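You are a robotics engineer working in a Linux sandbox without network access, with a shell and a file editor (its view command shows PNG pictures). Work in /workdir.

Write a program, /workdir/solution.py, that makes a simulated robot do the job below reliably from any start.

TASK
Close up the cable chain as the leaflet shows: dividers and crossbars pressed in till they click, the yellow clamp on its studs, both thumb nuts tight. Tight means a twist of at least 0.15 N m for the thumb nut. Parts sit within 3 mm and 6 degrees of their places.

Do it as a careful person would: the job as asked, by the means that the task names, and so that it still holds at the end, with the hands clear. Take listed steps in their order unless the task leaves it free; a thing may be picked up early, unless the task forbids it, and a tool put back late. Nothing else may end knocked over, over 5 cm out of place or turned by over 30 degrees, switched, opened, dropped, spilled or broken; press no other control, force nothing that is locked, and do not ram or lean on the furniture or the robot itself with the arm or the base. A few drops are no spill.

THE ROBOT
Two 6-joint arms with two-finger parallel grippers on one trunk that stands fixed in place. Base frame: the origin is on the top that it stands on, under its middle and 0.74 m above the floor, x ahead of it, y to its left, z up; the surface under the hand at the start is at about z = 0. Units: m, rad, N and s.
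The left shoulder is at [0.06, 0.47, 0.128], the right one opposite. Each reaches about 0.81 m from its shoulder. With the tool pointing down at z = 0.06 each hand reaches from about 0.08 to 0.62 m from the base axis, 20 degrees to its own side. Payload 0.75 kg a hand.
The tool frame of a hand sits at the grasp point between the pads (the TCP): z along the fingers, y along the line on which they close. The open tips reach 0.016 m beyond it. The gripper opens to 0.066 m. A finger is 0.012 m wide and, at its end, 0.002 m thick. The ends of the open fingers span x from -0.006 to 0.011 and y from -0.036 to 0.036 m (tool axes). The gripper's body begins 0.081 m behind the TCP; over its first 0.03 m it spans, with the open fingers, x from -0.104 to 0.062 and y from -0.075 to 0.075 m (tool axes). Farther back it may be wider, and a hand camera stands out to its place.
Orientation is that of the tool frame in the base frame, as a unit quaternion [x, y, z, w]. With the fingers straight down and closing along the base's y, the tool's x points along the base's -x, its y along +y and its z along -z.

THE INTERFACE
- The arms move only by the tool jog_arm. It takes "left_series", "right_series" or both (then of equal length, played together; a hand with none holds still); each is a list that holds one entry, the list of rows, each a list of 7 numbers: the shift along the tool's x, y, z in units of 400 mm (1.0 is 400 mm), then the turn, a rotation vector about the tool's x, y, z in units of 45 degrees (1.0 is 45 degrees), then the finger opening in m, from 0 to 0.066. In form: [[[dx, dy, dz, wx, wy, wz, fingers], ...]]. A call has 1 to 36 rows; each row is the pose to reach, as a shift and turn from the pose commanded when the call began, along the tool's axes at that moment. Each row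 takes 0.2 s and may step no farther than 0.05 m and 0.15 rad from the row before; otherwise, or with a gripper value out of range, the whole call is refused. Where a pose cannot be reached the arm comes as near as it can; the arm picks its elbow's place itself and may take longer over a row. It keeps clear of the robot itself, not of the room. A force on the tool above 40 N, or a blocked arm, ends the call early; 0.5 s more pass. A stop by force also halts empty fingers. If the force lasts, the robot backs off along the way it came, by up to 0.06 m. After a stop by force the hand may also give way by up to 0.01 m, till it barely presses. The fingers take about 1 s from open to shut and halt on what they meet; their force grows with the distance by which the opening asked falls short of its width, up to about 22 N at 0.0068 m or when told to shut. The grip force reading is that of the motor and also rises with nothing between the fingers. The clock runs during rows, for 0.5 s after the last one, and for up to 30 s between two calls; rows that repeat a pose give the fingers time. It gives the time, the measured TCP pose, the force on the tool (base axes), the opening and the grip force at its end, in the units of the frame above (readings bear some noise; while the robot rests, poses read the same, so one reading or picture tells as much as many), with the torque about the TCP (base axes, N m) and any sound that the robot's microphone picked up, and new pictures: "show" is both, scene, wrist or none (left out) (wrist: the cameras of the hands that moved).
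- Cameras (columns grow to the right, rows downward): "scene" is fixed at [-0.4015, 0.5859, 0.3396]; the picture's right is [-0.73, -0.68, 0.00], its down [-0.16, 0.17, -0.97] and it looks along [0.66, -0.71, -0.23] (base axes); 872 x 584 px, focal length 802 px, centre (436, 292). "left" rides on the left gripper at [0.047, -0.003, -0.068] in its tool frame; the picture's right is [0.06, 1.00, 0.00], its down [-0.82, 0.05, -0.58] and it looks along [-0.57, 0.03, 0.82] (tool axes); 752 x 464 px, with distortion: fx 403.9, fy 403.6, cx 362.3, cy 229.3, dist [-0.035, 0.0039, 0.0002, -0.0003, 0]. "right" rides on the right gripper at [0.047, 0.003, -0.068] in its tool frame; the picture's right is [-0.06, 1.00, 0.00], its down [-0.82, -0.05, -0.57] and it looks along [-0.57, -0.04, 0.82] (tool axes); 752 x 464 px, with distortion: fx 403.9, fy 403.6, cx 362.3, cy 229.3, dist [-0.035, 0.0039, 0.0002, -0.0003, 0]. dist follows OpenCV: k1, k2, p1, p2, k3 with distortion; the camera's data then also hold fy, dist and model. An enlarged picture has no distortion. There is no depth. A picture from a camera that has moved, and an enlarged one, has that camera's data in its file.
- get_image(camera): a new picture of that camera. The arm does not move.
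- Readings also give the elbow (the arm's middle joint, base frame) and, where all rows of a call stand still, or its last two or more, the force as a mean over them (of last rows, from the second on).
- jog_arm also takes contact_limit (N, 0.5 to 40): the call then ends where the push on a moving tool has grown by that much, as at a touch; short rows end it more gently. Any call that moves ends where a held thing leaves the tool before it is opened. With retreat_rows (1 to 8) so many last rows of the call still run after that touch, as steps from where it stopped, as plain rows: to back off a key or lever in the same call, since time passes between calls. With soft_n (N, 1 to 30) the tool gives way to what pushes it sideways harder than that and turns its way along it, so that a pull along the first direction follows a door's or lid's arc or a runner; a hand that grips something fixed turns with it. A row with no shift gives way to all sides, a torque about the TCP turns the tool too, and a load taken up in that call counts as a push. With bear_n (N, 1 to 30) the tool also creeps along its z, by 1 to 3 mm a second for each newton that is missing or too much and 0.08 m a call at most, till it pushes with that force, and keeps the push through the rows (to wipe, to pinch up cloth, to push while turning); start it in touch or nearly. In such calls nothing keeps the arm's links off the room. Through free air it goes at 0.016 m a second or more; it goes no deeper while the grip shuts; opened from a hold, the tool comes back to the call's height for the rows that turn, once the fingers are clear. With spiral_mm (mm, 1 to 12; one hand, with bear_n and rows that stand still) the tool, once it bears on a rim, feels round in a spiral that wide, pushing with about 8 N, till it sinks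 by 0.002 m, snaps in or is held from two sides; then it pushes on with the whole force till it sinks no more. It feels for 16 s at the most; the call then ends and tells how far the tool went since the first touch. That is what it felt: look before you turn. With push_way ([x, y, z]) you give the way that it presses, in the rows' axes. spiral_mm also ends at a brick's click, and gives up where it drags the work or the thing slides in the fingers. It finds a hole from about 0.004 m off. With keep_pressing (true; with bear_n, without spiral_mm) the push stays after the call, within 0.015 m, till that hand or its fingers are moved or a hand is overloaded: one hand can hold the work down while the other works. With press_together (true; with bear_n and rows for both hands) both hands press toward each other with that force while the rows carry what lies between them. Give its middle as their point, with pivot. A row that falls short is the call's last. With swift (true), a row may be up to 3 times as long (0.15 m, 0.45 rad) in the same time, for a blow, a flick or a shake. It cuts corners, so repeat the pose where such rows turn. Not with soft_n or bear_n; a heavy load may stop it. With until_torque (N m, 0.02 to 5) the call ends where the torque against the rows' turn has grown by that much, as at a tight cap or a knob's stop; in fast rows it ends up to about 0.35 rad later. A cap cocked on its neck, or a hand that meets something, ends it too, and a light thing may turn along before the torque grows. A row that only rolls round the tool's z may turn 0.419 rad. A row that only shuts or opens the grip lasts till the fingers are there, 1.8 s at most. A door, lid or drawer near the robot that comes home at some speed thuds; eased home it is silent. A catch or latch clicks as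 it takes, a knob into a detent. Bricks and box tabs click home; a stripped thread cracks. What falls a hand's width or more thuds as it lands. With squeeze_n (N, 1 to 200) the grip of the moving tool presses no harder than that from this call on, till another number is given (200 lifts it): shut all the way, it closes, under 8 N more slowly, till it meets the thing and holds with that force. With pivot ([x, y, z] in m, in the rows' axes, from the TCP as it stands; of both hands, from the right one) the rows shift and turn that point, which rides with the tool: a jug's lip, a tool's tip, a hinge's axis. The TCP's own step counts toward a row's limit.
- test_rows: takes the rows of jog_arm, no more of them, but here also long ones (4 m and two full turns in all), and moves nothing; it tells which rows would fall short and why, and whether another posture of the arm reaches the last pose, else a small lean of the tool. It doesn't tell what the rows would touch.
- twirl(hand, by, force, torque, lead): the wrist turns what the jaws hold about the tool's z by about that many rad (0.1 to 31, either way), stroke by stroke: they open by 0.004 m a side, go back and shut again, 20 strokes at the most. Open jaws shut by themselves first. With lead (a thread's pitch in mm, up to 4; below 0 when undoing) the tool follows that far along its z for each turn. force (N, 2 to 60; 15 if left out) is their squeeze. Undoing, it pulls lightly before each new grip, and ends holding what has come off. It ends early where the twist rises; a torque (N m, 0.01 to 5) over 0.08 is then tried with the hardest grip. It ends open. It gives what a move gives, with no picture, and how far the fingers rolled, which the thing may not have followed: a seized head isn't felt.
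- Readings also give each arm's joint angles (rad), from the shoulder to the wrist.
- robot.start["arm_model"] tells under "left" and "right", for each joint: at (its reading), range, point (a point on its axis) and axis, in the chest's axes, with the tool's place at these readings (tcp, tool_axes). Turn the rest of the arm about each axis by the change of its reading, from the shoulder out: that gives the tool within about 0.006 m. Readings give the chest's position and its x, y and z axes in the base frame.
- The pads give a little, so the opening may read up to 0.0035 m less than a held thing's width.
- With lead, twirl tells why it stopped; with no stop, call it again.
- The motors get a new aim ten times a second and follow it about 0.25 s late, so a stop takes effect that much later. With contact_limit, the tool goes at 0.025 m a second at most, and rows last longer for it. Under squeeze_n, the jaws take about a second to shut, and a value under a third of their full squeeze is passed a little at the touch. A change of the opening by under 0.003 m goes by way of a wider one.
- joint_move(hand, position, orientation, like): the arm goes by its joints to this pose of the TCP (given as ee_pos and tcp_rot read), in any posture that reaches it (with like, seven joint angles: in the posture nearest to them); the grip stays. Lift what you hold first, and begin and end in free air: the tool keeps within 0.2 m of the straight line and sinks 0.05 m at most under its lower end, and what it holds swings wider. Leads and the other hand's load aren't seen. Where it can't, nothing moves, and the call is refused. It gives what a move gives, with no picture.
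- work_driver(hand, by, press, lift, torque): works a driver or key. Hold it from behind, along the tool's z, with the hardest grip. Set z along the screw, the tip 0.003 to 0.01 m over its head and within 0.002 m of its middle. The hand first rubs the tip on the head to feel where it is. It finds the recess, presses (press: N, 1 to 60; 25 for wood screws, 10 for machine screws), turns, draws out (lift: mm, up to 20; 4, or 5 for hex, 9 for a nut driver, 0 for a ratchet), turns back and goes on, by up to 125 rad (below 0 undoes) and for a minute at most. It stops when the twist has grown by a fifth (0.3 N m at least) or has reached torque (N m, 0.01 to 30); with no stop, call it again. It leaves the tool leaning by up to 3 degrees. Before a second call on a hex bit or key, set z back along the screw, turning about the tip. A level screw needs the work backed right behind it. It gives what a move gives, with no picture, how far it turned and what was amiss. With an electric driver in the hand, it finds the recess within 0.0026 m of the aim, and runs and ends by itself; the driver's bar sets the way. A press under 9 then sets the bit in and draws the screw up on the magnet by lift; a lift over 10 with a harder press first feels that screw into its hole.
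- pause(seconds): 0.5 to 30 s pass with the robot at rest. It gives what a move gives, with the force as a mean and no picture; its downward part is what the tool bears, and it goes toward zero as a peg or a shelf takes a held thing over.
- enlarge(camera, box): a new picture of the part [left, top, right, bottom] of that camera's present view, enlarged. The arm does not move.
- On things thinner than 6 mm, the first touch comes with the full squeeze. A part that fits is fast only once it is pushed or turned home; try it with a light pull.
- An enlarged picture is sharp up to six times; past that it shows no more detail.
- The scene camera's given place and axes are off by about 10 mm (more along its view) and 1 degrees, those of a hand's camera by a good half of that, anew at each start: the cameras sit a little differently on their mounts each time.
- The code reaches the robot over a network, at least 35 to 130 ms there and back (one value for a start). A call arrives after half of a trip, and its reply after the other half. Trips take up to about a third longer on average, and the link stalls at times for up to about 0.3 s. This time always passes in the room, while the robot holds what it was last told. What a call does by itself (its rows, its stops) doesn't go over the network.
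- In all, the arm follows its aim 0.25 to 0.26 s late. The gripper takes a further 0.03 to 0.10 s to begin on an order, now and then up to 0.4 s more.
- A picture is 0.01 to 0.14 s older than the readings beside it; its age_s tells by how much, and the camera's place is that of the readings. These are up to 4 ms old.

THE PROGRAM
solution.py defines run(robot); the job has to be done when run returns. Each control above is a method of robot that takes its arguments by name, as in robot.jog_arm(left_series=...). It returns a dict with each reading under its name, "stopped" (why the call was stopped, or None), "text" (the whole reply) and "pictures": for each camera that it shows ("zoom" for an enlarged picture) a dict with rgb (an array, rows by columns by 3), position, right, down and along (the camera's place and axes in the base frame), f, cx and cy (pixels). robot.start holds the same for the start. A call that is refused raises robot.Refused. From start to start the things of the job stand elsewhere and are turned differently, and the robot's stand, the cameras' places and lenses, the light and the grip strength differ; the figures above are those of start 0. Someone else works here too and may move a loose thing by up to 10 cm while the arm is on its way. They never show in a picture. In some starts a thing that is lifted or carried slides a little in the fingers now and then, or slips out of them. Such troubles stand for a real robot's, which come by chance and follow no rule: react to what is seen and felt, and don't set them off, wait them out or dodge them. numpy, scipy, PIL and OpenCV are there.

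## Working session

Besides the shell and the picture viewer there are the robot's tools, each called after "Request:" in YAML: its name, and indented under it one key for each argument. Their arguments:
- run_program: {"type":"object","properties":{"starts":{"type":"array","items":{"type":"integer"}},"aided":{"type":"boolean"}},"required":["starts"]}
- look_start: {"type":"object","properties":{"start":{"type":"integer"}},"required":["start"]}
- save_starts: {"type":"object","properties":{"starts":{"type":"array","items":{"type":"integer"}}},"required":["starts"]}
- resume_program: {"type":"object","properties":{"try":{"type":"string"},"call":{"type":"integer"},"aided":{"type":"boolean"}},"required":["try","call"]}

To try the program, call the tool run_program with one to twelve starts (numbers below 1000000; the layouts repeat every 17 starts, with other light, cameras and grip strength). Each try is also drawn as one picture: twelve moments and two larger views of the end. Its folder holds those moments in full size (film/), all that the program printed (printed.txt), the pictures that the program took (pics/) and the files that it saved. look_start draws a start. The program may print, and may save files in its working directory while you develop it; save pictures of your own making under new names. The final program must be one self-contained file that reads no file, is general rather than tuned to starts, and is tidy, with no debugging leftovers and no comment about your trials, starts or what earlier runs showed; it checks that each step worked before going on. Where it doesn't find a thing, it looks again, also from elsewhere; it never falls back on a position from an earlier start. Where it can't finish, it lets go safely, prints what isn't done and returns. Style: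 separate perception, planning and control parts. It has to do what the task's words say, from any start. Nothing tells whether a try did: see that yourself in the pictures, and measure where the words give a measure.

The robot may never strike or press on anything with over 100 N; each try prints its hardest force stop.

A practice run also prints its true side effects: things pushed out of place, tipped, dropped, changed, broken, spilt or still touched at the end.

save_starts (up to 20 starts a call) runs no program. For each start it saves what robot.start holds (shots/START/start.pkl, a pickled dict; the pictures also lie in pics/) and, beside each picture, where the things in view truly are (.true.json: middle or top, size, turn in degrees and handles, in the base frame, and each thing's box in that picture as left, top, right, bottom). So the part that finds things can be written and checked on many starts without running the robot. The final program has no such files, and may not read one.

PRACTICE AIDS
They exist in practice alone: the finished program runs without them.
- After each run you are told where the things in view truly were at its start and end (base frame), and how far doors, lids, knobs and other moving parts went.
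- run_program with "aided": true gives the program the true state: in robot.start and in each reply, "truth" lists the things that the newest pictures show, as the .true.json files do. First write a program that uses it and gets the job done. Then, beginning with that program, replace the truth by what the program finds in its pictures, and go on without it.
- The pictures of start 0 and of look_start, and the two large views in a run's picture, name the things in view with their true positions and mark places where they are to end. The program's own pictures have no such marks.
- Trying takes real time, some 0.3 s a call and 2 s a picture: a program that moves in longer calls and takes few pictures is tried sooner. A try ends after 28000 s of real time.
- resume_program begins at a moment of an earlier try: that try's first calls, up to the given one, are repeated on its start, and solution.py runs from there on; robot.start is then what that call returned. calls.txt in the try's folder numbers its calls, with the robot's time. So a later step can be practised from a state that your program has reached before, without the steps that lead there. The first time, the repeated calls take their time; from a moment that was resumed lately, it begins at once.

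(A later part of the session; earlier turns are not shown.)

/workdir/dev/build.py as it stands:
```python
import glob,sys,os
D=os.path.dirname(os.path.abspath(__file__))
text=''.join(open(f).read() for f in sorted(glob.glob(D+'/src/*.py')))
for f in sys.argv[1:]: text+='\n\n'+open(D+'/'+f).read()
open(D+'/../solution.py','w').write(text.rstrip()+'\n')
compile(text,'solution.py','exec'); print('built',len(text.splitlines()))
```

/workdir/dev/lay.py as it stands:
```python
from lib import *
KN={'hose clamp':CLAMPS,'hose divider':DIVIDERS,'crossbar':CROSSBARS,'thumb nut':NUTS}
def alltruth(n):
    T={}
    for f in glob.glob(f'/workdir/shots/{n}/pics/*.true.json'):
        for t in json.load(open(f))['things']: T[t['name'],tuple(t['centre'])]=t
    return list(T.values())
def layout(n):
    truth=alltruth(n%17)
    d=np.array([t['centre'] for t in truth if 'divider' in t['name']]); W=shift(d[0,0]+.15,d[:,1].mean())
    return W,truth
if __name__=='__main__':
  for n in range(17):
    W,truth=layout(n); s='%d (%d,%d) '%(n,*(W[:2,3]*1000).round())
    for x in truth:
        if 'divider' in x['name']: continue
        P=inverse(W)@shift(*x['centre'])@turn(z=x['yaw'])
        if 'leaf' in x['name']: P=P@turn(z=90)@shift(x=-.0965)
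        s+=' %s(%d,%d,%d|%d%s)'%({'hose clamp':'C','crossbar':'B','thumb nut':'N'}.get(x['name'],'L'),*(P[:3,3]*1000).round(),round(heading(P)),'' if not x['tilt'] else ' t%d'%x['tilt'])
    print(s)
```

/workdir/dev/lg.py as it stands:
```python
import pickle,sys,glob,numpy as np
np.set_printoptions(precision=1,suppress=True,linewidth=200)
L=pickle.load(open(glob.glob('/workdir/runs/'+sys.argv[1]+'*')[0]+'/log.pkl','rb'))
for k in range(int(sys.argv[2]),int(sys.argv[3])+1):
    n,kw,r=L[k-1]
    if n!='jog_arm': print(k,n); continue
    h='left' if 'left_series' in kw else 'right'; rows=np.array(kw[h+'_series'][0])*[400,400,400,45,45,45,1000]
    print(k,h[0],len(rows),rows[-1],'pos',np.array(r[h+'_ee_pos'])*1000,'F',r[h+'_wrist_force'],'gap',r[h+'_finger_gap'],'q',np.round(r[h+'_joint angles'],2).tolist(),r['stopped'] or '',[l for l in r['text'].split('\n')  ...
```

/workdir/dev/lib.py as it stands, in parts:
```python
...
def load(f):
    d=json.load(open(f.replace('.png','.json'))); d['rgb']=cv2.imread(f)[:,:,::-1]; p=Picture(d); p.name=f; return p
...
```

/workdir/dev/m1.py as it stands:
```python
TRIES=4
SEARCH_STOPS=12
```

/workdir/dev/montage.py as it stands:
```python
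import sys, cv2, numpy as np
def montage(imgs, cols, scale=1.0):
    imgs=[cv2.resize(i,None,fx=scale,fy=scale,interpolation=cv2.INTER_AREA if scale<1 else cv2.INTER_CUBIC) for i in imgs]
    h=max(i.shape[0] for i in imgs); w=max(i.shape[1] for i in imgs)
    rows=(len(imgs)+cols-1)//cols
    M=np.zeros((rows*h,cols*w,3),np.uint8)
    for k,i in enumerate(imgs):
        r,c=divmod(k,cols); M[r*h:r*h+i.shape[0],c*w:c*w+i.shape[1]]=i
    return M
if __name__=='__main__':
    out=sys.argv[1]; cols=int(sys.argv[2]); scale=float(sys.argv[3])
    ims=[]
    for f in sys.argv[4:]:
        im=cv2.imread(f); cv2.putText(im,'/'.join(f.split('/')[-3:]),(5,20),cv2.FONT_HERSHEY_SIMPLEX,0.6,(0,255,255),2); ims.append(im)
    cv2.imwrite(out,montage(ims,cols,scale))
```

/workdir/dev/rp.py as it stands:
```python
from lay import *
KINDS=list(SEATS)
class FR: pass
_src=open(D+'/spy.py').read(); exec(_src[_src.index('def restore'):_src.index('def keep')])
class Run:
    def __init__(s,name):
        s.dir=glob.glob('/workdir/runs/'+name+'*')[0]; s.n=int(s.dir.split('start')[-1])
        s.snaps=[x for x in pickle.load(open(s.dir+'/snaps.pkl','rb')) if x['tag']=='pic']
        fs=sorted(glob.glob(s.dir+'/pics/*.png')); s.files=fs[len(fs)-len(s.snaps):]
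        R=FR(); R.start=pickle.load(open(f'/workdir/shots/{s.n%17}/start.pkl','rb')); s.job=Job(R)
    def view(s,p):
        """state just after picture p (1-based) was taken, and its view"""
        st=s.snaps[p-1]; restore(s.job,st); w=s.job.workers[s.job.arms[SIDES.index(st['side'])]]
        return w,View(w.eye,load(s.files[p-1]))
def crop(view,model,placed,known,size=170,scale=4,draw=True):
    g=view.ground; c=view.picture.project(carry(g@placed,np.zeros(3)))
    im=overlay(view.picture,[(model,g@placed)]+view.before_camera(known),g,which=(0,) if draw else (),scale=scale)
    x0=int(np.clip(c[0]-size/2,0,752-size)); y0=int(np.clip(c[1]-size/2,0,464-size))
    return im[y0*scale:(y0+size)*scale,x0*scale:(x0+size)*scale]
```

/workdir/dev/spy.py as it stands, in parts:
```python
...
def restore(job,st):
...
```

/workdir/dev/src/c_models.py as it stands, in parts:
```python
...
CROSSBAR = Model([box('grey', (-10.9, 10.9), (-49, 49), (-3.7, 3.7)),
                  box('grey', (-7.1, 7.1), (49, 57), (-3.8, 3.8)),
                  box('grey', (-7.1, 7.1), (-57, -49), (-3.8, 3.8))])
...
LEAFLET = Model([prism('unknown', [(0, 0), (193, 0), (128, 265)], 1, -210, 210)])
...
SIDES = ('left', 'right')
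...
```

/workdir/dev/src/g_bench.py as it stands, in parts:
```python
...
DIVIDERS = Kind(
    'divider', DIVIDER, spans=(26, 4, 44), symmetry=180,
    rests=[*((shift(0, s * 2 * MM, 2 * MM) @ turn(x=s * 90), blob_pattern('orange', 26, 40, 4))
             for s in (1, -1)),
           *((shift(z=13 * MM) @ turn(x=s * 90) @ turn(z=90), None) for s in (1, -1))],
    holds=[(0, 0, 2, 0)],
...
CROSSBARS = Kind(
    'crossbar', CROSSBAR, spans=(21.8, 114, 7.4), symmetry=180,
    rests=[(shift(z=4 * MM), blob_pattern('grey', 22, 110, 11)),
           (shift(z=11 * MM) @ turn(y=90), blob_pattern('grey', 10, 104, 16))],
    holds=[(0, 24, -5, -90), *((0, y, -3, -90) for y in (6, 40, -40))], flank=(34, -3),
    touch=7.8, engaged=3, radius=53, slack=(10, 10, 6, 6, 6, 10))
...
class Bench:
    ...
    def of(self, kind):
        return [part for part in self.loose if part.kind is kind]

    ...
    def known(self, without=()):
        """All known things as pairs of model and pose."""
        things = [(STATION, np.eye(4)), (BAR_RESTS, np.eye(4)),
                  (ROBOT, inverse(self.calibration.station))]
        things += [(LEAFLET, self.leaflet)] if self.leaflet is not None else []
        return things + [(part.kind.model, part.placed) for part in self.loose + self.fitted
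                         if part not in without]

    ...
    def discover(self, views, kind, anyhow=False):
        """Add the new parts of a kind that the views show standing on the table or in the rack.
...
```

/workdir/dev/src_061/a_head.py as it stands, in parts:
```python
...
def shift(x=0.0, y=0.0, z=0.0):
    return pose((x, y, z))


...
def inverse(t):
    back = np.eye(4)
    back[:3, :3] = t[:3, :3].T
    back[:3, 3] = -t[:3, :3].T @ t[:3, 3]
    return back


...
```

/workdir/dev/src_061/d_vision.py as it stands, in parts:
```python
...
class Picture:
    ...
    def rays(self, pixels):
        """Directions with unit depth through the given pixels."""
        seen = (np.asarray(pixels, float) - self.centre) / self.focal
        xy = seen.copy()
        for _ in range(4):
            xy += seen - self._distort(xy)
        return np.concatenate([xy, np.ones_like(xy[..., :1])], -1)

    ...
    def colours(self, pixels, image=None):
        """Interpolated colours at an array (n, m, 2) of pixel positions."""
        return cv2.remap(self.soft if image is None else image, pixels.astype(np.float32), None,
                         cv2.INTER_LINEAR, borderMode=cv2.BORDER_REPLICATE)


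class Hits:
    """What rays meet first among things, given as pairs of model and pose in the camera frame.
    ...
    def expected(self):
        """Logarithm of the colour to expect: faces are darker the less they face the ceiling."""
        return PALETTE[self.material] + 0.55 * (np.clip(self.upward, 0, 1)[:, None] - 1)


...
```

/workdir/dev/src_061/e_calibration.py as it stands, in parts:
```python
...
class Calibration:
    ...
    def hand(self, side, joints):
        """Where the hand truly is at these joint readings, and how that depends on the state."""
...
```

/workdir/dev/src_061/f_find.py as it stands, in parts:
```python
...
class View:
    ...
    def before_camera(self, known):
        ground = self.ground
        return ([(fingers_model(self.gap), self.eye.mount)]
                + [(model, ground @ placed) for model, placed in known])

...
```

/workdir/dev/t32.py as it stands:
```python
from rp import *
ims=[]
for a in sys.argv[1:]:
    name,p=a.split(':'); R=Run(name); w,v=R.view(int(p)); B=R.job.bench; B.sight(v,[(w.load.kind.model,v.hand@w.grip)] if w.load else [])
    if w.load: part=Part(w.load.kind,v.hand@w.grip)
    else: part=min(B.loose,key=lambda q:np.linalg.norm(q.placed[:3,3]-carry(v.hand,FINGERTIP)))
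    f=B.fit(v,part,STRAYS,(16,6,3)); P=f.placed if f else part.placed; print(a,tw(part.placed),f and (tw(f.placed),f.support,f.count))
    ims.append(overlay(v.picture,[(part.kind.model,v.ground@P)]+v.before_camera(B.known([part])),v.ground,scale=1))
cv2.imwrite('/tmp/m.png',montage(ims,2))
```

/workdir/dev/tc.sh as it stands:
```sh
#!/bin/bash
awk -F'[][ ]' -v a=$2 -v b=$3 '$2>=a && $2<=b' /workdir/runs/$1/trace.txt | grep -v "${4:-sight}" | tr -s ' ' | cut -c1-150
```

```bash
cd /workdir/dev; cat lib.py | head -20; cat > t55.py <<'E'
from rp import *
import time
for name in sys.argv[1:]:
    R=Run(name); W,truth=layout(R.n); views=[R.view(p)[1] for p in range(1,13)]
    st=[x for x in pickle.load(open(R.dir+'/snaps.pkl','rb')) if x['tag']=='part'][0]
    restore(R.job,st); B=R.job.bench; old=B.of(CROSSBARS); B.loose=[p for p in B.loose if p.kind is DIVIDERS]
    B.discover(views,CROSSBARS); out=''
    for L in (old,B.of(CROSSBARS)):
        out+=' | %d'%len(L)
        for x in truth:
            if x['name']!='crossbar': continue
            P=inverse(W)@shift(*x['centre']); c=[p for p in L if np.linalg.norm((p.placed-P)[:3,3])<0.03]
            out+=' MISS' if not c else ' %.0f,%.0f'%(np.linalg.norm((c[0].placed-P)[:2,3])*1000,(c[0].placed-P)[2,3]*1000)
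    print(name,out)
E
python3 t55.py 046_start214 046_start215 046_start216 046_start221 049_start217 049_start218 049_start219 049_start220 049_start222 049_start223 049_start224 049_start225 & python3 t18.py $(seq 0 16) > /tmp/plan_new.txt; wait; cut -c1-200 /tmp/plan_new.txt
```

```text
import glob, json, pickle, os, sys, time
D=os.path.dirname(os.path.abspath(__file__))
for f in sorted(glob.glob(D+'/src/*.py')):
    exec(compile(open(f).read(),f,'exec'))
exec(open(D+'/geo.py').read())
from montage import montage
np.set_printoptions(precision=2,suppress=True,linewidth=220)
def load(f):
    d=json.load(open(f.replace('.png','.json'))); d['rgb']=cv2.imread(f)[:,:,::-1]; p=Picture(d); p.name=f; return p
def overlay(pic,things,ground,which=(0,),scale=2,reach=3):
    im=cv2.resize(np.clip(pic.rgb[:,:,::-1],0,255).astype(np.uint8),None,fx=scale,fy=scale,interpolation=cv2.INTER_CUBIC)
    for w in which:
        o=Outline(pic,things,ground,w,spacing=4)
        if not len(o.points): continue
        px=pic.project(carry(things[w][1],o.points)); fo,we,_=o.match(pic,things[w][1],reach); fo=np.where(we>0,np.abs(fo),9).min(1); we=we.max(1)
        for p,e,wt in zip(px,fo,we):
            pass; c=(0,0,255) if wt==0 else (0,255,0) if e<1 else (0,255,255)
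            cv2.circle(im,tuple(int(round(x*16)) for x in (p+0.5)*scale-0.5),int(16*max(1,scale*0.6)),c,-1,cv2.LINE_AA,4)
    return im
def render(pic,things,ground,step=2):
046_start214  | 5 6,-1 0,-0 6,0 5,0 6,2 | 5 1,0 0,-1 6,-0 6,0 6,1
046_start215  | 5 1,2 3,-1 1,-3 4,-2 3,-3 | 5 1,2 3,-1 1,-3 4,-2 3,-2
046_start216  | 5 1,0 3,-3 1,0 0,-0 1,-0 | 5 1,0 3,-3 0,0 0,-0 0,0
046_start221  | 5 2,4 1,-4 1,-2 1,-1 0,-1 | 5 1,3 0,-4 0,-2 1,-0 1,-0
049_start217  | 5 0,0 0,1 1,1 0,-0 1,2 | 5 1,0 1,1 1,1 0,0 1,3
049_start218  | 5 1,0 2,1 2,1 2,1 2,4 | 5 1,1 2,1 2,1 2,1 1,3
049_start219  | 5 1,0 2,0 4,1 3,1 4,1 | 5 1,0 2,0 3,1 3,1 4,1
049_start220  | 5 2,-3 2,-6 2,-7 1,-7 0,-0 | 5 2,-3 2,-7 3,-7 1,-7 1,0
049_start222  | 5 0,-0 1,0 1,1 1,1 0,1 | 5 0,-0 0,1 0,1 1,1 0,0
049_start223  | 5 2,-5 0,-1 0,-2 0,-3 1,1 | 5 2,-5 1,-6 0,-2 0,-3 1,1
049_start224  | 5 MISS 1,-1 1,-1 1,-1 2,-0 | 5 MISS 1,-1 2,-1 2,-1 2,-0
049_start225  | 5 3,-2 0,2 0,1 1,1 1,2 | 5 2,-2 1,2 1,1 1,1 1,3
0  | l~4.4 r1.5 l~4.5 r1.4 l1.5/l-10 l0.4 l0.6 | r0.7 | r0.5 (r 180 270) r10.0/l-30/m1 (r 165 270) t 62.8
1  | l~4.5 r1.5 l2.2/l-20 l0.5 l0.6 l3.6/l20 | r0.9 | r0.1 (r 180 270) r0.1 (r -165 119) t 14.4
2  | l~4.5 r1.5 l~4.5 r1.4 l0.5 l0.6 l1.4/l10 | r0.7 | r0.1 (r -165 270) r0.1 (r 180 270) t 18.8
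3  | l~4.5 r1.5 l~4.5 r1.4 l0.9 l0.4 l1.4/l-10 | r0.3 | r0.2 (r 180 270) NONE (r -165 119) t 16.3
4  | l~4.5 r1.5 l2.2/l-20 l0.5 l0.4 l3.7/l20 | NONE | r0.1 (r 180 270) r0.3 (r 180 270) t 22.4
5  | l~4.4 r1.5 l~4.4 r1.4 l3.1/l-20 l0.4 l0.4 | r0.3 | r0.3 (r 180 270) r0.4 (r -165 119) t 19.7
6  | l~4.5 r1.4 l~4.5 r1.4 l0.9 l2.0/l-20 l2.7/l20 | r0.4 | r0.1 (r 180 270) r0.5 (r -165 119) t 17.8
7  | l~4.4 r1.5 l~4.5 r1.4 l1.5/l-10 l0.4 l2.4/l10 | r2.7/l20 | r0.1 (r 180 270) r0.1 (r 165 270) t 19.6
8  | l1.2/l-10 l0.6 l0.5 l1.4/l-10 l2.4/l10 | r0.4 | r0.2 (r -165 270) l~3.2 r0.2 (r 180 270) t 22.4
9  | l~4.5 r1.4 l1.1/l-10 l0.5 l0.5 l1.6/l10 | r0.4 | r0.1 (r 180 270) r0.2 (r -165 119) t 10.5
10  | l~4.5 r1.5 l~4.5 r1.4 l~4.4 r1.4 l1.0/l-10 l1.3/l10 | r1.3/l10 | r0.1 (r 180 270) r1.5/l-10 (r 165 270) t 23.9
11  | l~4.5 r1.5 l~4.5 r1.4 l3.2/l-20 l0.5 l0.8 | r0.4 | r0.1 (r 180 270) r0.2 (r 165 270) t 18.8
12  | l~4.5 r1.5 l1.2/l-10 l0.6 l1.3/l10 l2.7/l-20 | r1.5/l-10 | r0.3 (r -165 270) r2.3/l-20 (r -149 119) t 17.6
13  | l~4.5 r1.5 l2.1/l-20 l0.5 l0.6 l0.8 | r0.3 | r0.1 (r 180 270) r0.9 (r 180 270) t 12.8
14  | r3.9/l-20 l~4.5 r1.5 l~4.4 r1.4 l2.0/l-20 l0.4 | r1.2 | r0.2 (r 165 270) r0.3 (r 165 270) t 19.1
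15  | l~4.4 r1.5 l~4.5 r1.4 l0.9 l0.4 l1.0/l-10 | r0.4 | r0.2 (r 180 270) r0.2 (r -165 119) t 15.9
16  | l1.7/l-10 l0.6 l0.9 l3.6/l20 l5.2/l10 | r0.4 | r0.2 (r -165 270) r0.2 (r 180 270) t 8.3
```

```bash
cd /workdir/dev; echo "LIMIT=1900; SEARCH_STOPS=30" > m1.py; python3 build.py spy.py m1.py
```

```text
built 2549
```

Request:
run_program:
  starts: [234,237,239,242]

```text
start 234: the program ran to its end; ended at 829 s after 535 calls; force stops 0; side effects: none; picture: runs/062_start234/film.png
truly, at the start (base frame, m): hose clamp middle [0.354, -0.321, 0.009], turned -51.0 degrees; hose divider middle [0.205, 0.135, 0.026], turned 0.0 degrees; hose divider middle [0.205, 0.091, 0.026], turned 0.0 degrees; hose divider middle [0.205, 0.047, 0.026], turned 0.0 degrees; hose divider middle [0.205, 0.003, 0.026], turned 0.0 degrees; hose divider middle [0.205, -0.041, 0.026], turned 0.0 degrees; hose divider middle [0.205, -0.085, 0.026], turned 0.0 degrees; crossbar middle [0.175, 0.278, 0.008], turned 22.0 degrees; crossbar middle [0.248, 0.358, 0.012], turned 0.0 degrees; crossbar middle [0.286, 0.354, 0.012], turned 0.0 degrees; crossbar middle [0.352, 0.358, 0.012], turned -1.0 degrees; crossbar middle [0.53, 0.219, 0.004], turned -4.0 degrees; thumb nut middle [0.261, -0.256, 0.008], turned 166.0 degrees; thumb nut middle [0.072, -0.087, 0.008], turned 166.0 degrees; cable chain leaflet middle [0.59, -0.071, 0.133], turned -89.0 degrees
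truly, at the end (base frame, m): hose clamp middle [0.355, -0.19, 0.025], turned 91.0 degrees; hose divider middle [0.372, 0.115, 0.023], turned -90.0 degrees; hose divider middle [0.338, 0.115, 0.023], turned 90.0 degrees; hose divider middle [0.338, -0.125, 0.023], turned -90.0 degrees; hose divider middle [0.372, -0.005, 0.023], turned 90.0 degrees; hose divider middle [0.338, -0.005, 0.023], turned 90.0 degrees; hose divider middle [0.372, -0.125, 0.023], turned 91.0 degrees; crossbar middle [0.355, 0.115, 0.05], turned 90.0 degrees; crossbar middle [0.355, 0.055, 0.05], turned -90.0 degrees; crossbar middle [0.355, -0.005, 0.05], turned 90.0 degrees; crossbar middle [0.355, -0.125, 0.05], turned -90.0 degrees; crossbar middle [0.355, -0.065, 0.05], turned 90.0 degrees; thumb nut middle [0.297, -0.19, 0.042], turned 55.0 degrees; thumb nut middle [0.413, -0.19, 0.042], turned 88.0 degrees
a crossbar is not where it was
The cable chain is closed up.
calls 535 pics 87 cpu 60

start 237: the program ran to its end; ended at 813 s after 586 calls; force stops 1, the hardest at 40 N; side effects: none; picture: runs/062_start237/film.png
truly, at the start (base frame, m): hose clamp middle [0.446, -0.299, 0.009], turned -160.0 degrees; hose divider middle [0.155, 0.185, 0.026], turned 0.0 degrees; hose divider middle [0.155, 0.141, 0.026], turned 0.0 degrees; hose divider middle [0.155, 0.097, 0.026], turned 0.0 degrees; hose divider middle [0.155, 0.053, 0.026], turned 0.0 degrees; hose divider middle [0.155, 0.009, 0.026], turned 0.0 degrees; hose divider middle [0.155, -0.035, 0.026], turned 0.0 degrees; crossbar middle [0.072, 0.318, 0.004], turned 24.0 degrees; crossbar middle [0.198, 0.408, 0.012], turned 0.0 degrees; crossbar middle [0.242, 0.403, 0.012], turned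 1.0 degrees; crossbar middle [0.302, 0.408, 0.012], turned -1.0 degrees; crossbar middle [0.423, 0.367, 0.004], turned -13.0 degrees; thumb nut middle [0.37, -0.235, 0.008], turned 99.0 degrees; thumb nut middle [0.394, -0.027, 0.008], turned -125.0 degrees; cable chain leaflet middle [0.55, 0.009, 0.133], turned -89.0 degrees
truly, at the end (base frame, m): hose clamp middle [0.305, -0.141, 0.025], turned -90.0 degrees; hose divider middle [0.322, 0.165, 0.023], turned -91.0 degrees; hose divider middle [0.288, 0.165, 0.023], turned 89.0 degrees; hose divider middle [0.288, -0.075, 0.023], turned -90.0 degrees; hose divider middle [0.322, 0.045, 0.023], turned -90.0 degrees; hose divider middle [0.288, 0.045, 0.023], turned 90.0 degrees; hose divider middle [0.322, -0.075, 0.023], turned 90.0 degrees; crossbar middle [0.305, 0.105, 0.05], turned 90.0 degrees; crossbar middle [0.305, 0.165, 0.05], turned -90.0 degrees; crossbar middle [0.305, 0.045, 0.05], turned 90.0 degrees; crossbar middle [0.305, -0.015, 0.05], turned -90.0 degrees; crossbar middle [0.305, -0.075, 0.05], turned 90.0 degrees; thumb nut middle [0.247, -0.14, 0.042], turned -7.0 degrees; thumb nut middle [0.363, -0.14, 0.042], turned 168.0 degrees
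a crossbar is not where it was
left arm stopped in row 3 (left hand): the force on the tool passed its limit at 40 N (the readings are from after the stop); the commanded pose is now the measured one
left arm stopped in row 7 (left hand): the held thing left the tool; the commanded pose is now the measured one
right arm stopped in row 8 (right hand): the held thing left the tool; the commanded pose is now the measured one
The cable chain is closed up.
calls 586 pics 88 cpu 60

start 239: the program ran to its end; ended at 971 s after 678 calls; force stops 0; side effects: none; picture: runs/062_start239/film.png
truly, at the start (base frame, m): hose clamp middle [0.099, -0.282, 0.009], turned -81.0 degrees; hose divider middle [0.205, 0.135, 0.026], turned 0.0 degrees; hose divider middle [0.205, 0.091, 0.026], turned 0.0 degrees; hose divider middle [0.205, 0.047, 0.026], turned 0.0 degrees; hose divider middle [0.205, 0.003, 0.026], turned 0.0 degrees; hose divider middle [0.205, -0.041, 0.026], turned 0.0 degrees; hose divider middle [0.205, -0.085, 0.026], turned 0.0 degrees; crossbar middle [0.139, 0.337, 0.004], turned 14.0 degrees; crossbar middle [0.248, 0.358, 0.012], turned 0.0 degrees; crossbar middle [0.3, 0.352, 0.012], turned 1.0 degrees; crossbar middle [0.467, 0.308, 0.004], turned -27.0 degrees; crossbar middle [0.392, 0.355, 0.012], turned -2.0 degrees; thumb nut middle [0.382, -0.298, 0.008], turned 81.0 degrees; thumb nut middle [0.27, -0.269, 0.008], turned -156.0 degrees; cable chain leaflet middle [0.558, -0.044, 0.133], turned -90.0 degrees
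truly, at the end (base frame, m): hose clamp middle [0.355, -0.19, 0.025], turned -90.0 degrees; hose divider middle [0.372, 0.115, 0.023], turned -90.0 degrees; hose divider middle [0.338, 0.115, 0.023], turned -90.0 degrees; hose divider middle [0.338, -0.125, 0.023], turned -90.0 degrees; hose divider middle [0.372, -0.005, 0.023], turned 90.0 degrees; hose divider middle [0.338, -0.005, 0.023], turned 90.0 degrees; hose divider middle [0.372, -0.125, 0.023], turned 90.0 degrees; crossbar middle [0.355, 0.115, 0.05], turned 90.0 degrees; crossbar middle [0.355, 0.055, 0.05], turned -90.0 degrees; crossbar middle [0.355, -0.125, 0.05], turned -90.0 degrees; crossbar middle [0.355, -0.065, 0.05], turned 90.0 degrees; crossbar middle [0.355, -0.005, 0.05], turned -90.0 degrees; thumb nut middle [0.413, -0.19, 0.042], turned -11.0 degrees; thumb nut middle [0.297, -0.19, 0.042], turned 81.0 degrees
left arm stopped in row 7 (left hand): the held thing left the tool; the commanded pose is now the measured one
right arm stopped in row 7 (right hand): the held thing left the tool; the commanded pose is now the measured one
the crossbar does not go in
The cable chain is closed up.
calls 678 pics 102 cpu 76

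start 242: the program ran to its end; ended at 828 s after 571 calls; force stops 0; side effects: none; picture: runs/062_start242/film.png
truly, at the start (base frame, m): hose clamp middle [0.427, -0.059, 0.009], turned 0.0 degrees; hose divider middle [0.205, 0.135, 0.026], turned 0.0 degrees; hose divider middle [0.205, 0.091, 0.026], turned 0.0 degrees; hose divider middle [0.205, 0.047, 0.026], turned 0.0 degrees; hose divider middle [0.205, 0.003, 0.026], turned 0.0 degrees; hose divider middle [0.205, -0.041, 0.026], turned 0.0 degrees; hose divider middle [0.205, -0.085, 0.026], turned 0.0 degrees; crossbar middle [0.126, 0.343, 0.004], turned 11.0 degrees; crossbar middle [0.259, 0.356, 0.012], turned 0.0 degrees; crossbar middle [0.306, 0.356, 0.012], turned -2.0 degrees; crossbar middle [0.352, 0.358, 0.012], turned -1.0 degrees; crossbar middle [0.476, 0.34, 0.004], turned -10.0 degrees; thumb nut middle [0.292, -0.293, 0.008], turned -153.0 degrees; thumb nut middle [0.118, -0.039, 0.008], turned -16.0 degrees; cable chain leaflet middle [0.591, -0.024, 0.133], turned -90.0 degrees
truly, at the end (base frame, m): hose clamp middle [0.355, -0.189, 0.025], turned 90.0 degrees; hose divider middle [0.372, 0.115, 0.023], turned -90.0 degrees; hose divider middle [0.338, 0.115, 0.023], turned -89.0 degrees; hose divider middle [0.338, -0.125, 0.023], turned -90.0 degrees; hose divider middle [0.372, -0.005, 0.023], turned 90.0 degrees; hose divider middle [0.338, -0.005, 0.023], turned -89.0 degrees; hose divider middle [0.372, -0.125, 0.023], turned -90.0 degrees; crossbar middle [0.355, 0.115, 0.05], turned 90.0 degrees; crossbar middle [0.355, 0.055, 0.05], turned -90.0 degrees; crossbar middle [0.355, -0.125, 0.05], turned 90.0 degrees; crossbar middle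 [0.355, -0.065, 0.05], turned 90.0 degrees; crossbar middle [0.355, -0.005, 0.05], turned 90.0 degrees; thumb nut middle [0.297, -0.19, 0.042], turned 80.0 degrees; thumb nut middle [0.413, -0.19, 0.042], turned -40.0 degrees
The cable chain is closed up.
calls 571 pics 93 cpu 88
```

```bash
cd /workdir/dev; grep -n "MISHAP" /workdir/runs/062_*/trace.txt | cut -c15-170; n=$(grep "force on the tool" /workdir/runs/062_start237/trace.txt | head -1 | awk -F'[][ ]' '{print $2}'); ./tc.sh 062_start237 $((n-22)) $((n+22)) "sight\|NONE"
```

```text
062_start234/trace.txt:370:[321 470s p64]  MISHAP a crossbar is not where it was
062_start237/trace.txt:199:[187 274s p38]  MISHAP a crossbar is not where it was
062_start237/trace.txt:319:[305 425s p56]  MISHAP left arm stopped in row 3 (left hand): the force on the tool passed its limit at 40 N (the readings are fr
062_start237/trace.txt:323:[307 427s p56]  MISHAP left arm stopped in row 7 (left hand): the held thing left the tool; the commanded pose is now the measure
062_start237/trace.txt:441:[414 531s p70]  MISHAP right arm stopped in row 8 (right hand): the held thing left the tool; the commanded pose is now the measu
062_start239/trace.txt:198:[164 266s p38]  MISHAP left arm stopped in row 7 (left hand): the held thing left the tool; the commanded pose is now the measure
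062_start239/trace.txt:234:[202 329s p44]  MISHAP right arm stopped in row 7 (right hand): the held thing left the tool; the commanded pose is now the measu
062_start239/trace.txt:456:[420 594s p77]  MISHAP the crossbar does not go in
[283 398s p53] aim 2 calls [-0.2 -0.2 -0. ]
[284 399s p53] sink 7.8 0N load [-0.2 -0.1 4.4 0.7 -0.1 -0. ] F [-2. 3.2 1.8]
[285 400s p53] ! heard: snap
[285 400s p53] sink 3.0 3N load [-0.3 0.2 0.4 1.1 0.2 0. ] F [-0.8 2.4 3. ]
[285 400s p53] release
[288 403s p53] move l off [-0.3 0.7 -0.4] bias [ 1. 3. -5. -0. 4. 1.]
[288 403s p53] ===== crossbar [ 0. 30. 50.]
[290 403s p53] self-collision [-239.5 257.6 7.3]
[291 403s p53] self-collision [-109.6 338.9 20.3]
[291 403s p53] approach left cost 2.6 margin 6 final True part [-231.3 239.3 -0.1] hold [-0. 24. -5.] yaw 114>180 lean -10
[292 408s p53] move l off [-1. 1.2 0.2] bias [-1. 3. -7. -0. 4. 1.]
[293 408s p54] fit crossbar 0.85 209 at [-232.7 240.8 3.4] change [-0.6 1.4 3.8 8.8 5.2 0.4]
[294 408s p54] self-collision [-240.7 260.8 14.4]
[295 408s p54] approach left cost 1.9 margin 6 final True part [-232.7 240.8 3.4] hold [-0. 24. -5.] yaw -67>180 lean 10
[296 416s p54] move l off [ 1.6 -0.8 4. ] bias [-1. 4. -2. -0. -1. 1.]
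[297 416s p55] fit crossbar 1.00 258 at [-232.8 240. 3. ] change [-0.4 -0.7 -0.4 -1.6 -3.4 -0.1]
[298 418s p55] move l off [-1. -1.9 2.2] bias [-1. 4. 1. -0. -5. 1.]
[299 418s p56] fit crossbar 0.96 334 at [-233.3 239.8 3.8] change [-0.6 0. 0.7 0.6 0.4 -0.1]
[300 420s p56] move l off [ 0.2 -0.8 1.6] bias [-2. 6. 3. 1. -7. -2.]
[301 421s p56] sink 2.6 0N tips [-242.8 260.7 1. ] F [-1.7 13.3 35.1]
[303 423s p56] way out [ 8. -18.3 0. ]
[304 424s p56] ! stopped in row 3 (left hand): the force on the tool passed its limit at 40 N (the readings None
[305 425s p56] MISHAP left arm stopped in row 3 (left hand): the force on the tool passed its limit at 40 N (the readings are from after the stop); th
[305 425s p56] RECOVER
[305 425s p56] lay_down
[306 427s p56] ! stopped in row 7 (left hand): the held thing left the tool; the commanded pose is now the None
[307 427s p56] MISHAP left arm stopped in row 7 (left hand): the held thing left the tool; the commanded pose is now the measured one
[310 430s p56] ===== crossbar [ 0. 30. 50.]
[310 430s p56] SEARCH crossbar [-229. 204.1 92.7]
[311 436s p56] move l off [-0.6 -0.7 -2.4] bias [-1. 4. 3. -0. -7. -3.]
[312 436s p57] found crossbar [-231.6 235. 4. -0.7 2.4 40.1] tilt 2
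[314 436s p57] self-collision [-243.3 249.7 14.3]
[315 436s p57] self-collision [-233.4 238. 17. ]
[315 436s p57] approach left cost 2.4 margin 6 final True part [-231.6 235. 4. ] hold [-0. 24. -5.] yaw 130>180 lean -10
[316 441s p57] move l off [ 0.4 -2.4 -0.4] bias [-1. 2. 4. -1. -6. -3.]
[317 441s p58] fit crossbar 0.96 219 at [-230.5 237.8 3.5] change [ 2.6 1.4 -0.3 0.1 -1.8 -0.1]
[318 442s p58] move l off [-0.3 1.2 -0.6] bias [-1. 2. 3. 0. -5. -4.]
[319 442s p59] fit crossbar 0.97 276 at [-231.8 238.3 4. ] change [-0.6 1.2 0.5 -1.1 0. 0. ]
[320 444s p59] move l off [-1. 0.1 1.3] bias [-3. 4. 3. 0. -7. -4.]
[321 445s p59] sink 2.3 0N tips [-217.4 220. 1.7] F [-3.1 8.3 19.9]
[323 447s p59] way out [ 3.2 -3.8 0. ]
[324 448s p59] move l off [-0.1 0.6 -0.8] bias [-1. 4. 2. 0. -7. -4.]
[325 449s p59] move l off [ 0.2 -0. -1.2] bias [-1. 3. 1. 0. -5. -1.]
[325 449s p59] picked gap 20.8 [1.1 0. 2.2 0. 0. 0. ]
[326 452s p59] move l off [ 2. 0.6 -0.7] bias [-0. 3. 1. 1. -5. -1.]
```

```bash
cd /workdir/dev; n=$(grep "does not go in" /workdir/runs/062_start239/trace.txt | head -1 | awk -F'[][ ]' '{print $2}'); ./tc.sh 062_start239 $((n-62)) $((n+50)) "sight\|NONE\|move"
```

```text
[359 530s p68] self-collision [-220.4 329.6 15.2]
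[360 530s p68] approach left cost 2.2 margin 6 final True part [-215.6 311.8 4.4] hold [ 0. 6. -3.] yaw -76>0 lean 0
[362 535s p69] fit crossbar 0.99 207 at [-214.9 310. 2.4] change [ 0.1 -1.9 -2. -1.6 2.6 0.6]
[364 537s p70] fit crossbar 0.94 251 at [-215. 309.7 3.1] change [-0.1 -0.2 0.7 0.8 0.8 0.1]
[367 540s p70] way out [ 3.8 -14.5 -0. ]
[369 543s p70] picked gap 20.7 [1.2 0. 0.8 0. 0.1 0. ]
[371 547s p71] fit crossbar 1.00 171 at [ 1. 93.3 82.3] change [-0.1 -0. -1.7 -0.2 0. 0.1]
[373 549s p72] fit crossbar 1.00 198 at [ 0.1 92.5 63.6] change [ 0. 0.1 -0. -0.1 0. -0. ]
[381 557s p72] aim 8 calls [ 0.5 -0.2 -0.3]
[382 558s p72] sink 7.8 0N load [ 0.3 0.2 7.7 -0.3 -0.1 -0.3] F [-2.9 4. 3. ]
[383 559s p72] sink 3.0 3N load [ 0.1 0.4 7. -0.3 -0.1 -0.3] F [-4.8 4.7 4.9]
[385 560s p73] fit crossbar 0.97 196 at [-1.4 90.6 60.8] change [ 0. 0.1 -0.1 2.4 0. -0.1]
[386 562s p73] aim 1 calls [-0.3 -0.3 -0.3]
[387 563s p73] sink 6.8 0N load [-1. 0.6 6.3 0.2 2.7 -0.3] F [-3.4 3.7 0.9]
[388 564s p73] sink 3.0 3N load [-1.1 1. 5.4 0.4 2.8 -0.4] F [-1.3 2.2 5.4]
[389 565s p73] sink 3.0 3N load [-1.6 1. 5. 0.4 3. -0.6] F [ 2.1 -1.5 7. ]
[391 566s p74] fit crossbar 0.98 196 at [-2.6 90.9 61.7] change [-0. 0.1 -0.1 1.8 0. -0.2]
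[393 568s p74] aim 2 calls [0. 0.5 0.1]
[394 569s p74] sink 8.0 0N load [ 1.4 0.1 8.5 -0.1 1.6 -0.2] F [-1.7 1.6 4. ]
[395 570s p74] sink 3.0 3N load [ 1.3 0.4 7.1 0.1 1.7 -0.5] F [ 1.4 -2. 7.1]
[396 571s p74] sink 3.0 3N load [ 0.9 0.5 5. 0.3 1.9 -0.6] F [-4.4 3.8 2.5]
[397 572s p74] sink 3.0 3N load [ 0.9 0.5 4.8 0.3 1.9 -0.6] F [-4.4 5.3 5.5]
[399 573s p75] fit crossbar 1.00 187 at [-0.3 90.7 62.3] change [-0. 0.1 -0. 2.4 -0. -0. ]
[403 578s p75] aim 4 calls [ 0.4 0.4 -0.1]
[404 579s p75] sink 8.4 0N load [-1.1 0.3 6. 0.4 3. -0.4] F [-4.6 4.9 3.4]
[405 580s p75] sink 3.0 3N load [-1.1 0.2 5. 0.4 3.1 -0.3] F [-0.1 -2. 11.2]
[406 581s p75] sink 3.0 3N load [-1. 0.2 5. 0.4 3.1 -0.4] F [-0.9 2.2 9.4]
[408 582s p76] fit crossbar 0.99 184 at [-1.2 91.1 62.6] change [ 0. 0.1 -0.1 1.9 0. 0. ]
[410 585s p76] aim 2 calls [-0.4 0.2 -0.1]
[411 586s p76] sink 8.3 0N load [-0.3 0.6 6.4 0.3 2.2 -0.2] F [-4.2 5.3 2.7]
[412 587s p76] sink 3.0 3N load [-0.2 0.8 5.1 0.4 2.2 -0.2] F [-0.3 2.1 5.5]
[413 588s p76] sink 3.0 3N load [-0.1 0.7 4.6 0.4 2.2 -0.3] F [-3.5 4.1 6.7]
[415 589s p77] fit crossbar 1.00 175 at [ 0.2 90. 63.1] change [ 0. 0. -0. 2.1 0. 0. ]
[416 590s p77] aim 1 calls [0.1 0.2 0.1]
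[417 591s p77] sink 8.6 0N load [ 0.6 -1. 8.8 0.1 2.3 0.3] F [-2.6 4. 3.8]
[418 592s p77] sink 3.0 3N load [ 0.3 -0.2 5.9 0.4 2.5 0.4] F [-0.1 0.3 5. ]
[419 593s p77] sink 3.0 3N load [ 0.3 -0.4 4.8 0.4 2.5 0.4] F [ 1.1 -0.9 7.3]
[420 594s p77] sink 3.0 3N load [ 0.3 -0.5 4.6 0.4 2.5 0.3] F [ 0.4 0. 11.3]
[420 594s p77] MISHAP the crossbar does not go in
[420 594s p77] RECOVER
[420 594s p77] lay_down
[422 597s p78] fit crossbar 0.89 183 at [-153. -42.7 33.2] change [ 0. 1.4 -0.5 2. 0.4 0.1]
[424 600s p78] sink 2.4 1N load [-0.7 1.2 0. 0.4 -0.1 0. ] F [-1.5 1.3 6.1]
[424 600s p78] release
[431 607s p78] ===== crossbar [ 0. 90. 50.]
[431 607s p78] approach left cost 1.3 margin 6 final True part [-150.7 -42.8 15. ] hold [-0. 24. -5.] yaw 0>0 lean 0
[433 609s p79] fit crossbar 0.64 164 at [-150.9 -42. 14.5] change [ 0.8 0.2 -0.5 -0.3 1.1 -0.1]
[435 611s p80] fit crossbar 0.65 243 at [-151.1 -42. 14.9] change [-0. 0.2 0.4 0.2 0.6 0. ]
[437 614s p80] sink 2.3 0N tips [-175.4 -42.3 10.3] F [-2.1 6.3 1.5]
[440 617s p80] picked gap 20.7 [-0.3 0. 0.4 0. -0.3 0. ]
[442 620s p81] fit crossbar 0.99 252 at [ 1.2 88.6 84.7] change [-0.1 -0. 1. -0.9 -0.1 -0.2]
[444 621s p82] fit crossbar 0.99 259 at [ 0.3 89.5 62.9] change [ 0. -0. -0.1 0. -0.2 0. ]
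[444 621s p82] aim 0 calls [-0.2 0.1 0. ]
[445 623s p82] sink 8.1 0N load [-0.6 0.4 4.9 0.7 0.5 -0.3] F [-5.3 5.2 0.7]
[446 624s p82] sink 3.0 3N load [-0.6 0.3 2.2 0.9 0.6 -0.2] F [-2.9 0.3 3.4]
[446 624s p82] release
[449 627s p82] inspect
[451 628s p83] fit crossbar 0.94 269 at [-0.2 90.1 51.8] change [-0.2 -0.5 -0.4 -1.8 1.3 0.1]
[451 628s p83] press_on
[453 631s p83] aim 0 calls [ 0. 1.1 -0. ]
[454 632s p83] sink 8.1 0N tips [ 0.1 90.9 55.9] F [-4.8 6.1 -0.3]
[455 633s p83] ! heard: snap
[455 633s p83] sink 1.0 6N tips [-0. 91.4 54.4] F [ 1.7 -2.1 5.8]
[456 635s p83] ===== clamp [ 0. -215. 25.]
[459 638s p83] approach right cost 0.9 margin 6 final True part [-256.6 -305.9 10.6] hold [ -0. -28. -3.] yaw -171>180 lean 0
[461 644s p84] fit clamp 1.00 395 at [-256.7 -306.3 9.1] change [ 0.3 -0.2 -1.4 0.3 -0.4 0. ]
[463 646s p85] fit clamp 1.00 403 at [-256.8 -306.3 9.3] change [-0. -0.1 0.1 -0. 0.4 0. ]
[467 651s p85] picked gap 23.5 [-1.8 0. 1.5 0. -0.3 0. ]
[469 654s p86] fit clamp 0.81 319 at [ -0.5 -215.7 82.3] change [ 0.7 0.4 -0.1 -0.2 0.7 -1.6]
```

```bash
cd /workdir/dev; python3 lg.py 062_start237 299 306 | cut -c1-250; python3 t32.py 062_start239:72 062_start239:77 062_start239:82 062_start237:56
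```

```text
299 get_image
300 l 4 [-2.4 -1.1 22.6  0.6  0.7  0.3 33.8] pos [ 71.5 330.7  16.6] F [-0.9, -1.5, 23.6] gap 0.0338 q [1.47, -0.3, 0.0, 2.69, 0.01, 0.92, 0.27]  []
301 l 2 [-0.7 -0.1  0.1 -0.4  0.7 -0.1 33.8] pos [ 71.5 330.6  16.6] F [-1.7, 13.3, 35.1] gap 0.0338 q [1.47, -0.3, 0.0, 2.69, 0.01, 0.92, 0.27]  []
302 l 1 [-2.1 -0.7 -3.8  0.3 -1.1 -0.1 33.8] pos [ 71.5 330.6  16.6] F [-1.2, 10.1, 18.2] gap 0.0338 q [1.47, -0.3, 0.0, 2.69, 0.01, 0.92, 0.27]  []
303 l 1 [0. 0. 0. 0. 0. 0. 0.] pos [ 71.9 330.5  16.6] F [0.3, 7.0, 17.4] gap 0.0208 q [1.47, -0.3, 0.0, 2.69, 0.01, 0.92, 0.27]  []
304 l 4 [-22.7   0.8  -4.8  -0.1  -0.2   0.1   0. ] pos [ 73.2 327.5  16.7] F [0.2, -0.4, 5.0] gap 0.0208 q [1.46, -0.28, 0.0, 2.67, 0.02, 0.93, 0.26] stopped in row 3 (left hand): the force on the tool passed its limit at 40 N (the readings are from
305 joint_move
306 l 17 [-329.   -65.7  -86.2   10.5   -0.2  -65.8    0. ] pos [ 86.8 273.6 109.1] F [0.8, -7.7, -0.5] gap 0.0 q [1.42, -0.33, 0.0, 2.33, 0.02, 1.31, 0.43] stopped in row 7 (left hand): the held thing left the tool; the commanded pose is now the mea
062_start239:72 [ 0.18 92.46 63.63  0.05  0.13 90.29] (array([-0.55, 92.46, 63.63, -0.02,  0.07, 90.28]), np.float64(1.0), np.int64(194))
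062_start239:77 [ 0.25 89.91 63.12  0.24  0.03 90.09] (array([ 0.17, 89.91, 63.09,  1.9 ,  1.7 , 90.09]), np.float64(1.0000000000000002), np.int64(177))
062_start239:82 [ 0.29 89.43 63.   -0.3   0.06 90.01] (array([ 0.31, 89.48, 62.82,  0.29, -0.48, 90.  ]), np.float64(0.9956225239033066), np.int64(261))
062_start237:56 [-232.79  240.04    3.03   -1.51    0.19   23.79] (array([-233.4 ,  239.81,    3.92,   -1.  ,    0.71,   23.66]), np.float64(0.9638578947435077), np.int64(333))
```

View /tmp/m.png

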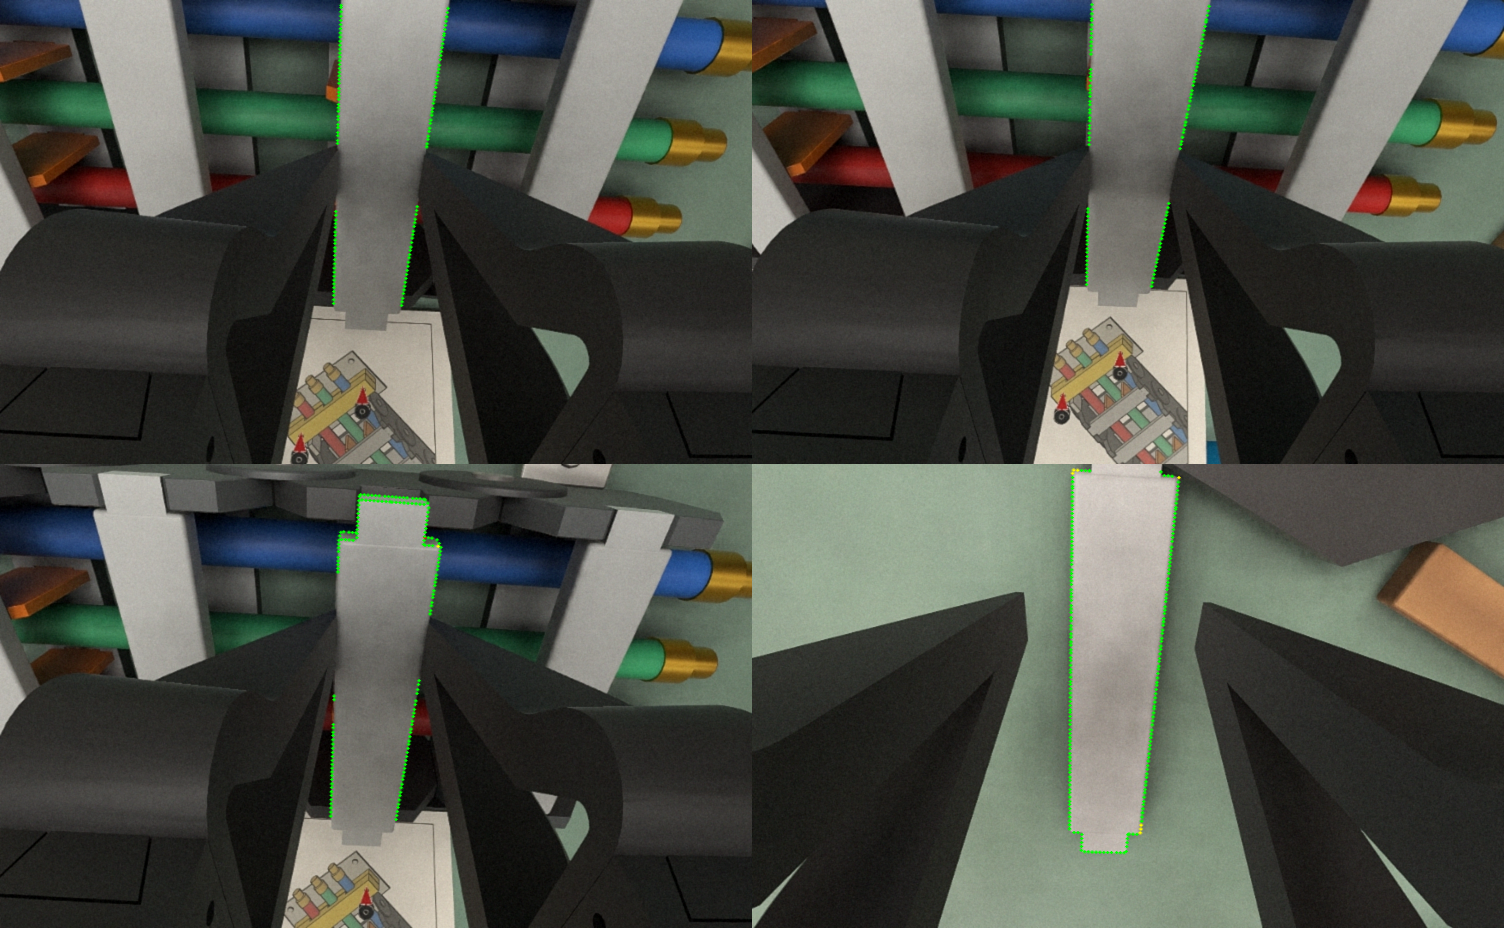

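```bash
cd /workdir/dev; cat > t56.py <<'E'
from rp import *
for name in sys.argv[1:]:
    R=Run(name); out=[]
    for p,st in enumerate(R.snaps,1):
        k=SIDES.index(st['side'])
        if st['workers'][k][1]!=1 or p%3: continue
        w,v=R.view(p); B=R.job.bench
        if B.leaflet is None: continue
        px=np.stack(np.meshgrid(np.arange(4,750,6.),np.arange(4,460,6.)),-1)
        h=Hits(v.picture.rays(px.reshape(-1,2)),v.before_camera(B.known()+[(CROSSBAR,v.hand@w.grip)]),v.ground)
        col=np.log(v.picture.colours(px).reshape(-1,3)+12); known=B.known(); li=1+[m for m,_ in known].index(LEAFLET)
        L=h.thing==li; G=(h.thing==len(known)+1)&(h.upward>.9)
        if L.sum()>60 and G.sum()>50:
            cast=np.median(col[G]-h.expected()[G],0)
            out.append(np.exp(np.median(col[L],0)-cast-.55*(np.median(h.upward[L])-1))-12)
    print(name,len(out),np.median(out,0) if out else '')
E
python3 t56.py 062_start234 062_start237 062_start239 062_start242 049_start218 049_start222 049_start224 046_start215; grep -n "'unknown'" src/*.py | cut -c1-150
```

```text
062_start234 4 [413.35 412.8  379.84]
062_start237 2 [443.73 461.17 428.1 ]
062_start239 6 [341.69 334.85 306.53]
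062_start242 5 [375.41 372.31 341.13]
049_start218 3 [379.53 374.8  341.96]
049_start222 3 [366.9  363.08 332.6 ]
049_start224 2 [317.33 299.95 265.07]
046_start215 4 [363.83 361.63 325.66]
src/b_solid.py:13:    'unknown': (100, 100, 100),
src/c_models.py:60:        solids.append(box('unknown', (-30, 22), (s * (half + 5), s * (half + 60)), (-47, -37)))
src/c_models.py:83:LEAFLET = Model([prism('unknown', [(0, 0), (193, 0), (128, 265)], 1, -210, 210)])
src/c_models.py:86:ROBOT = Model([rod('unknown', (0, 0), 47, 2, 0, 45, 12), rod('unknown', (0, 0), 36, 2, 0, 100, 12),
src/c_models.py:87:               prism('unknown', [(-20, 90), (20, 90), (-130, 500), (-170, 500)], 1, -20, 20)]
src/c_models.py:88:              + [rod('unknown', (60, y), radius, 2, 0, top, 12) for y in (-470, 470)
src/d_vision.py:128:                & np.all(material != MATERIAL['unknown'], 0))
src/f_find.py:190:        blind = (((hits.thing == 0) | (hits.material == MATERIAL['unknown'])).reshape(shape)
src/h_plan.py:20:BODY = np.vstack([box('unknown', (-108, 66), (-78, 78), (-200, -79)).surface(20 * MM),
src/h_plan.py:21:                  box('unknown', (25, 75), (-25, 25), (-80, -55)).surface(12 * MM)])
src/h_plan.py:29:    carriers = box('unknown', (-28, 22), (-side, side), (-80, -41)).surface(12 * MM)
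```

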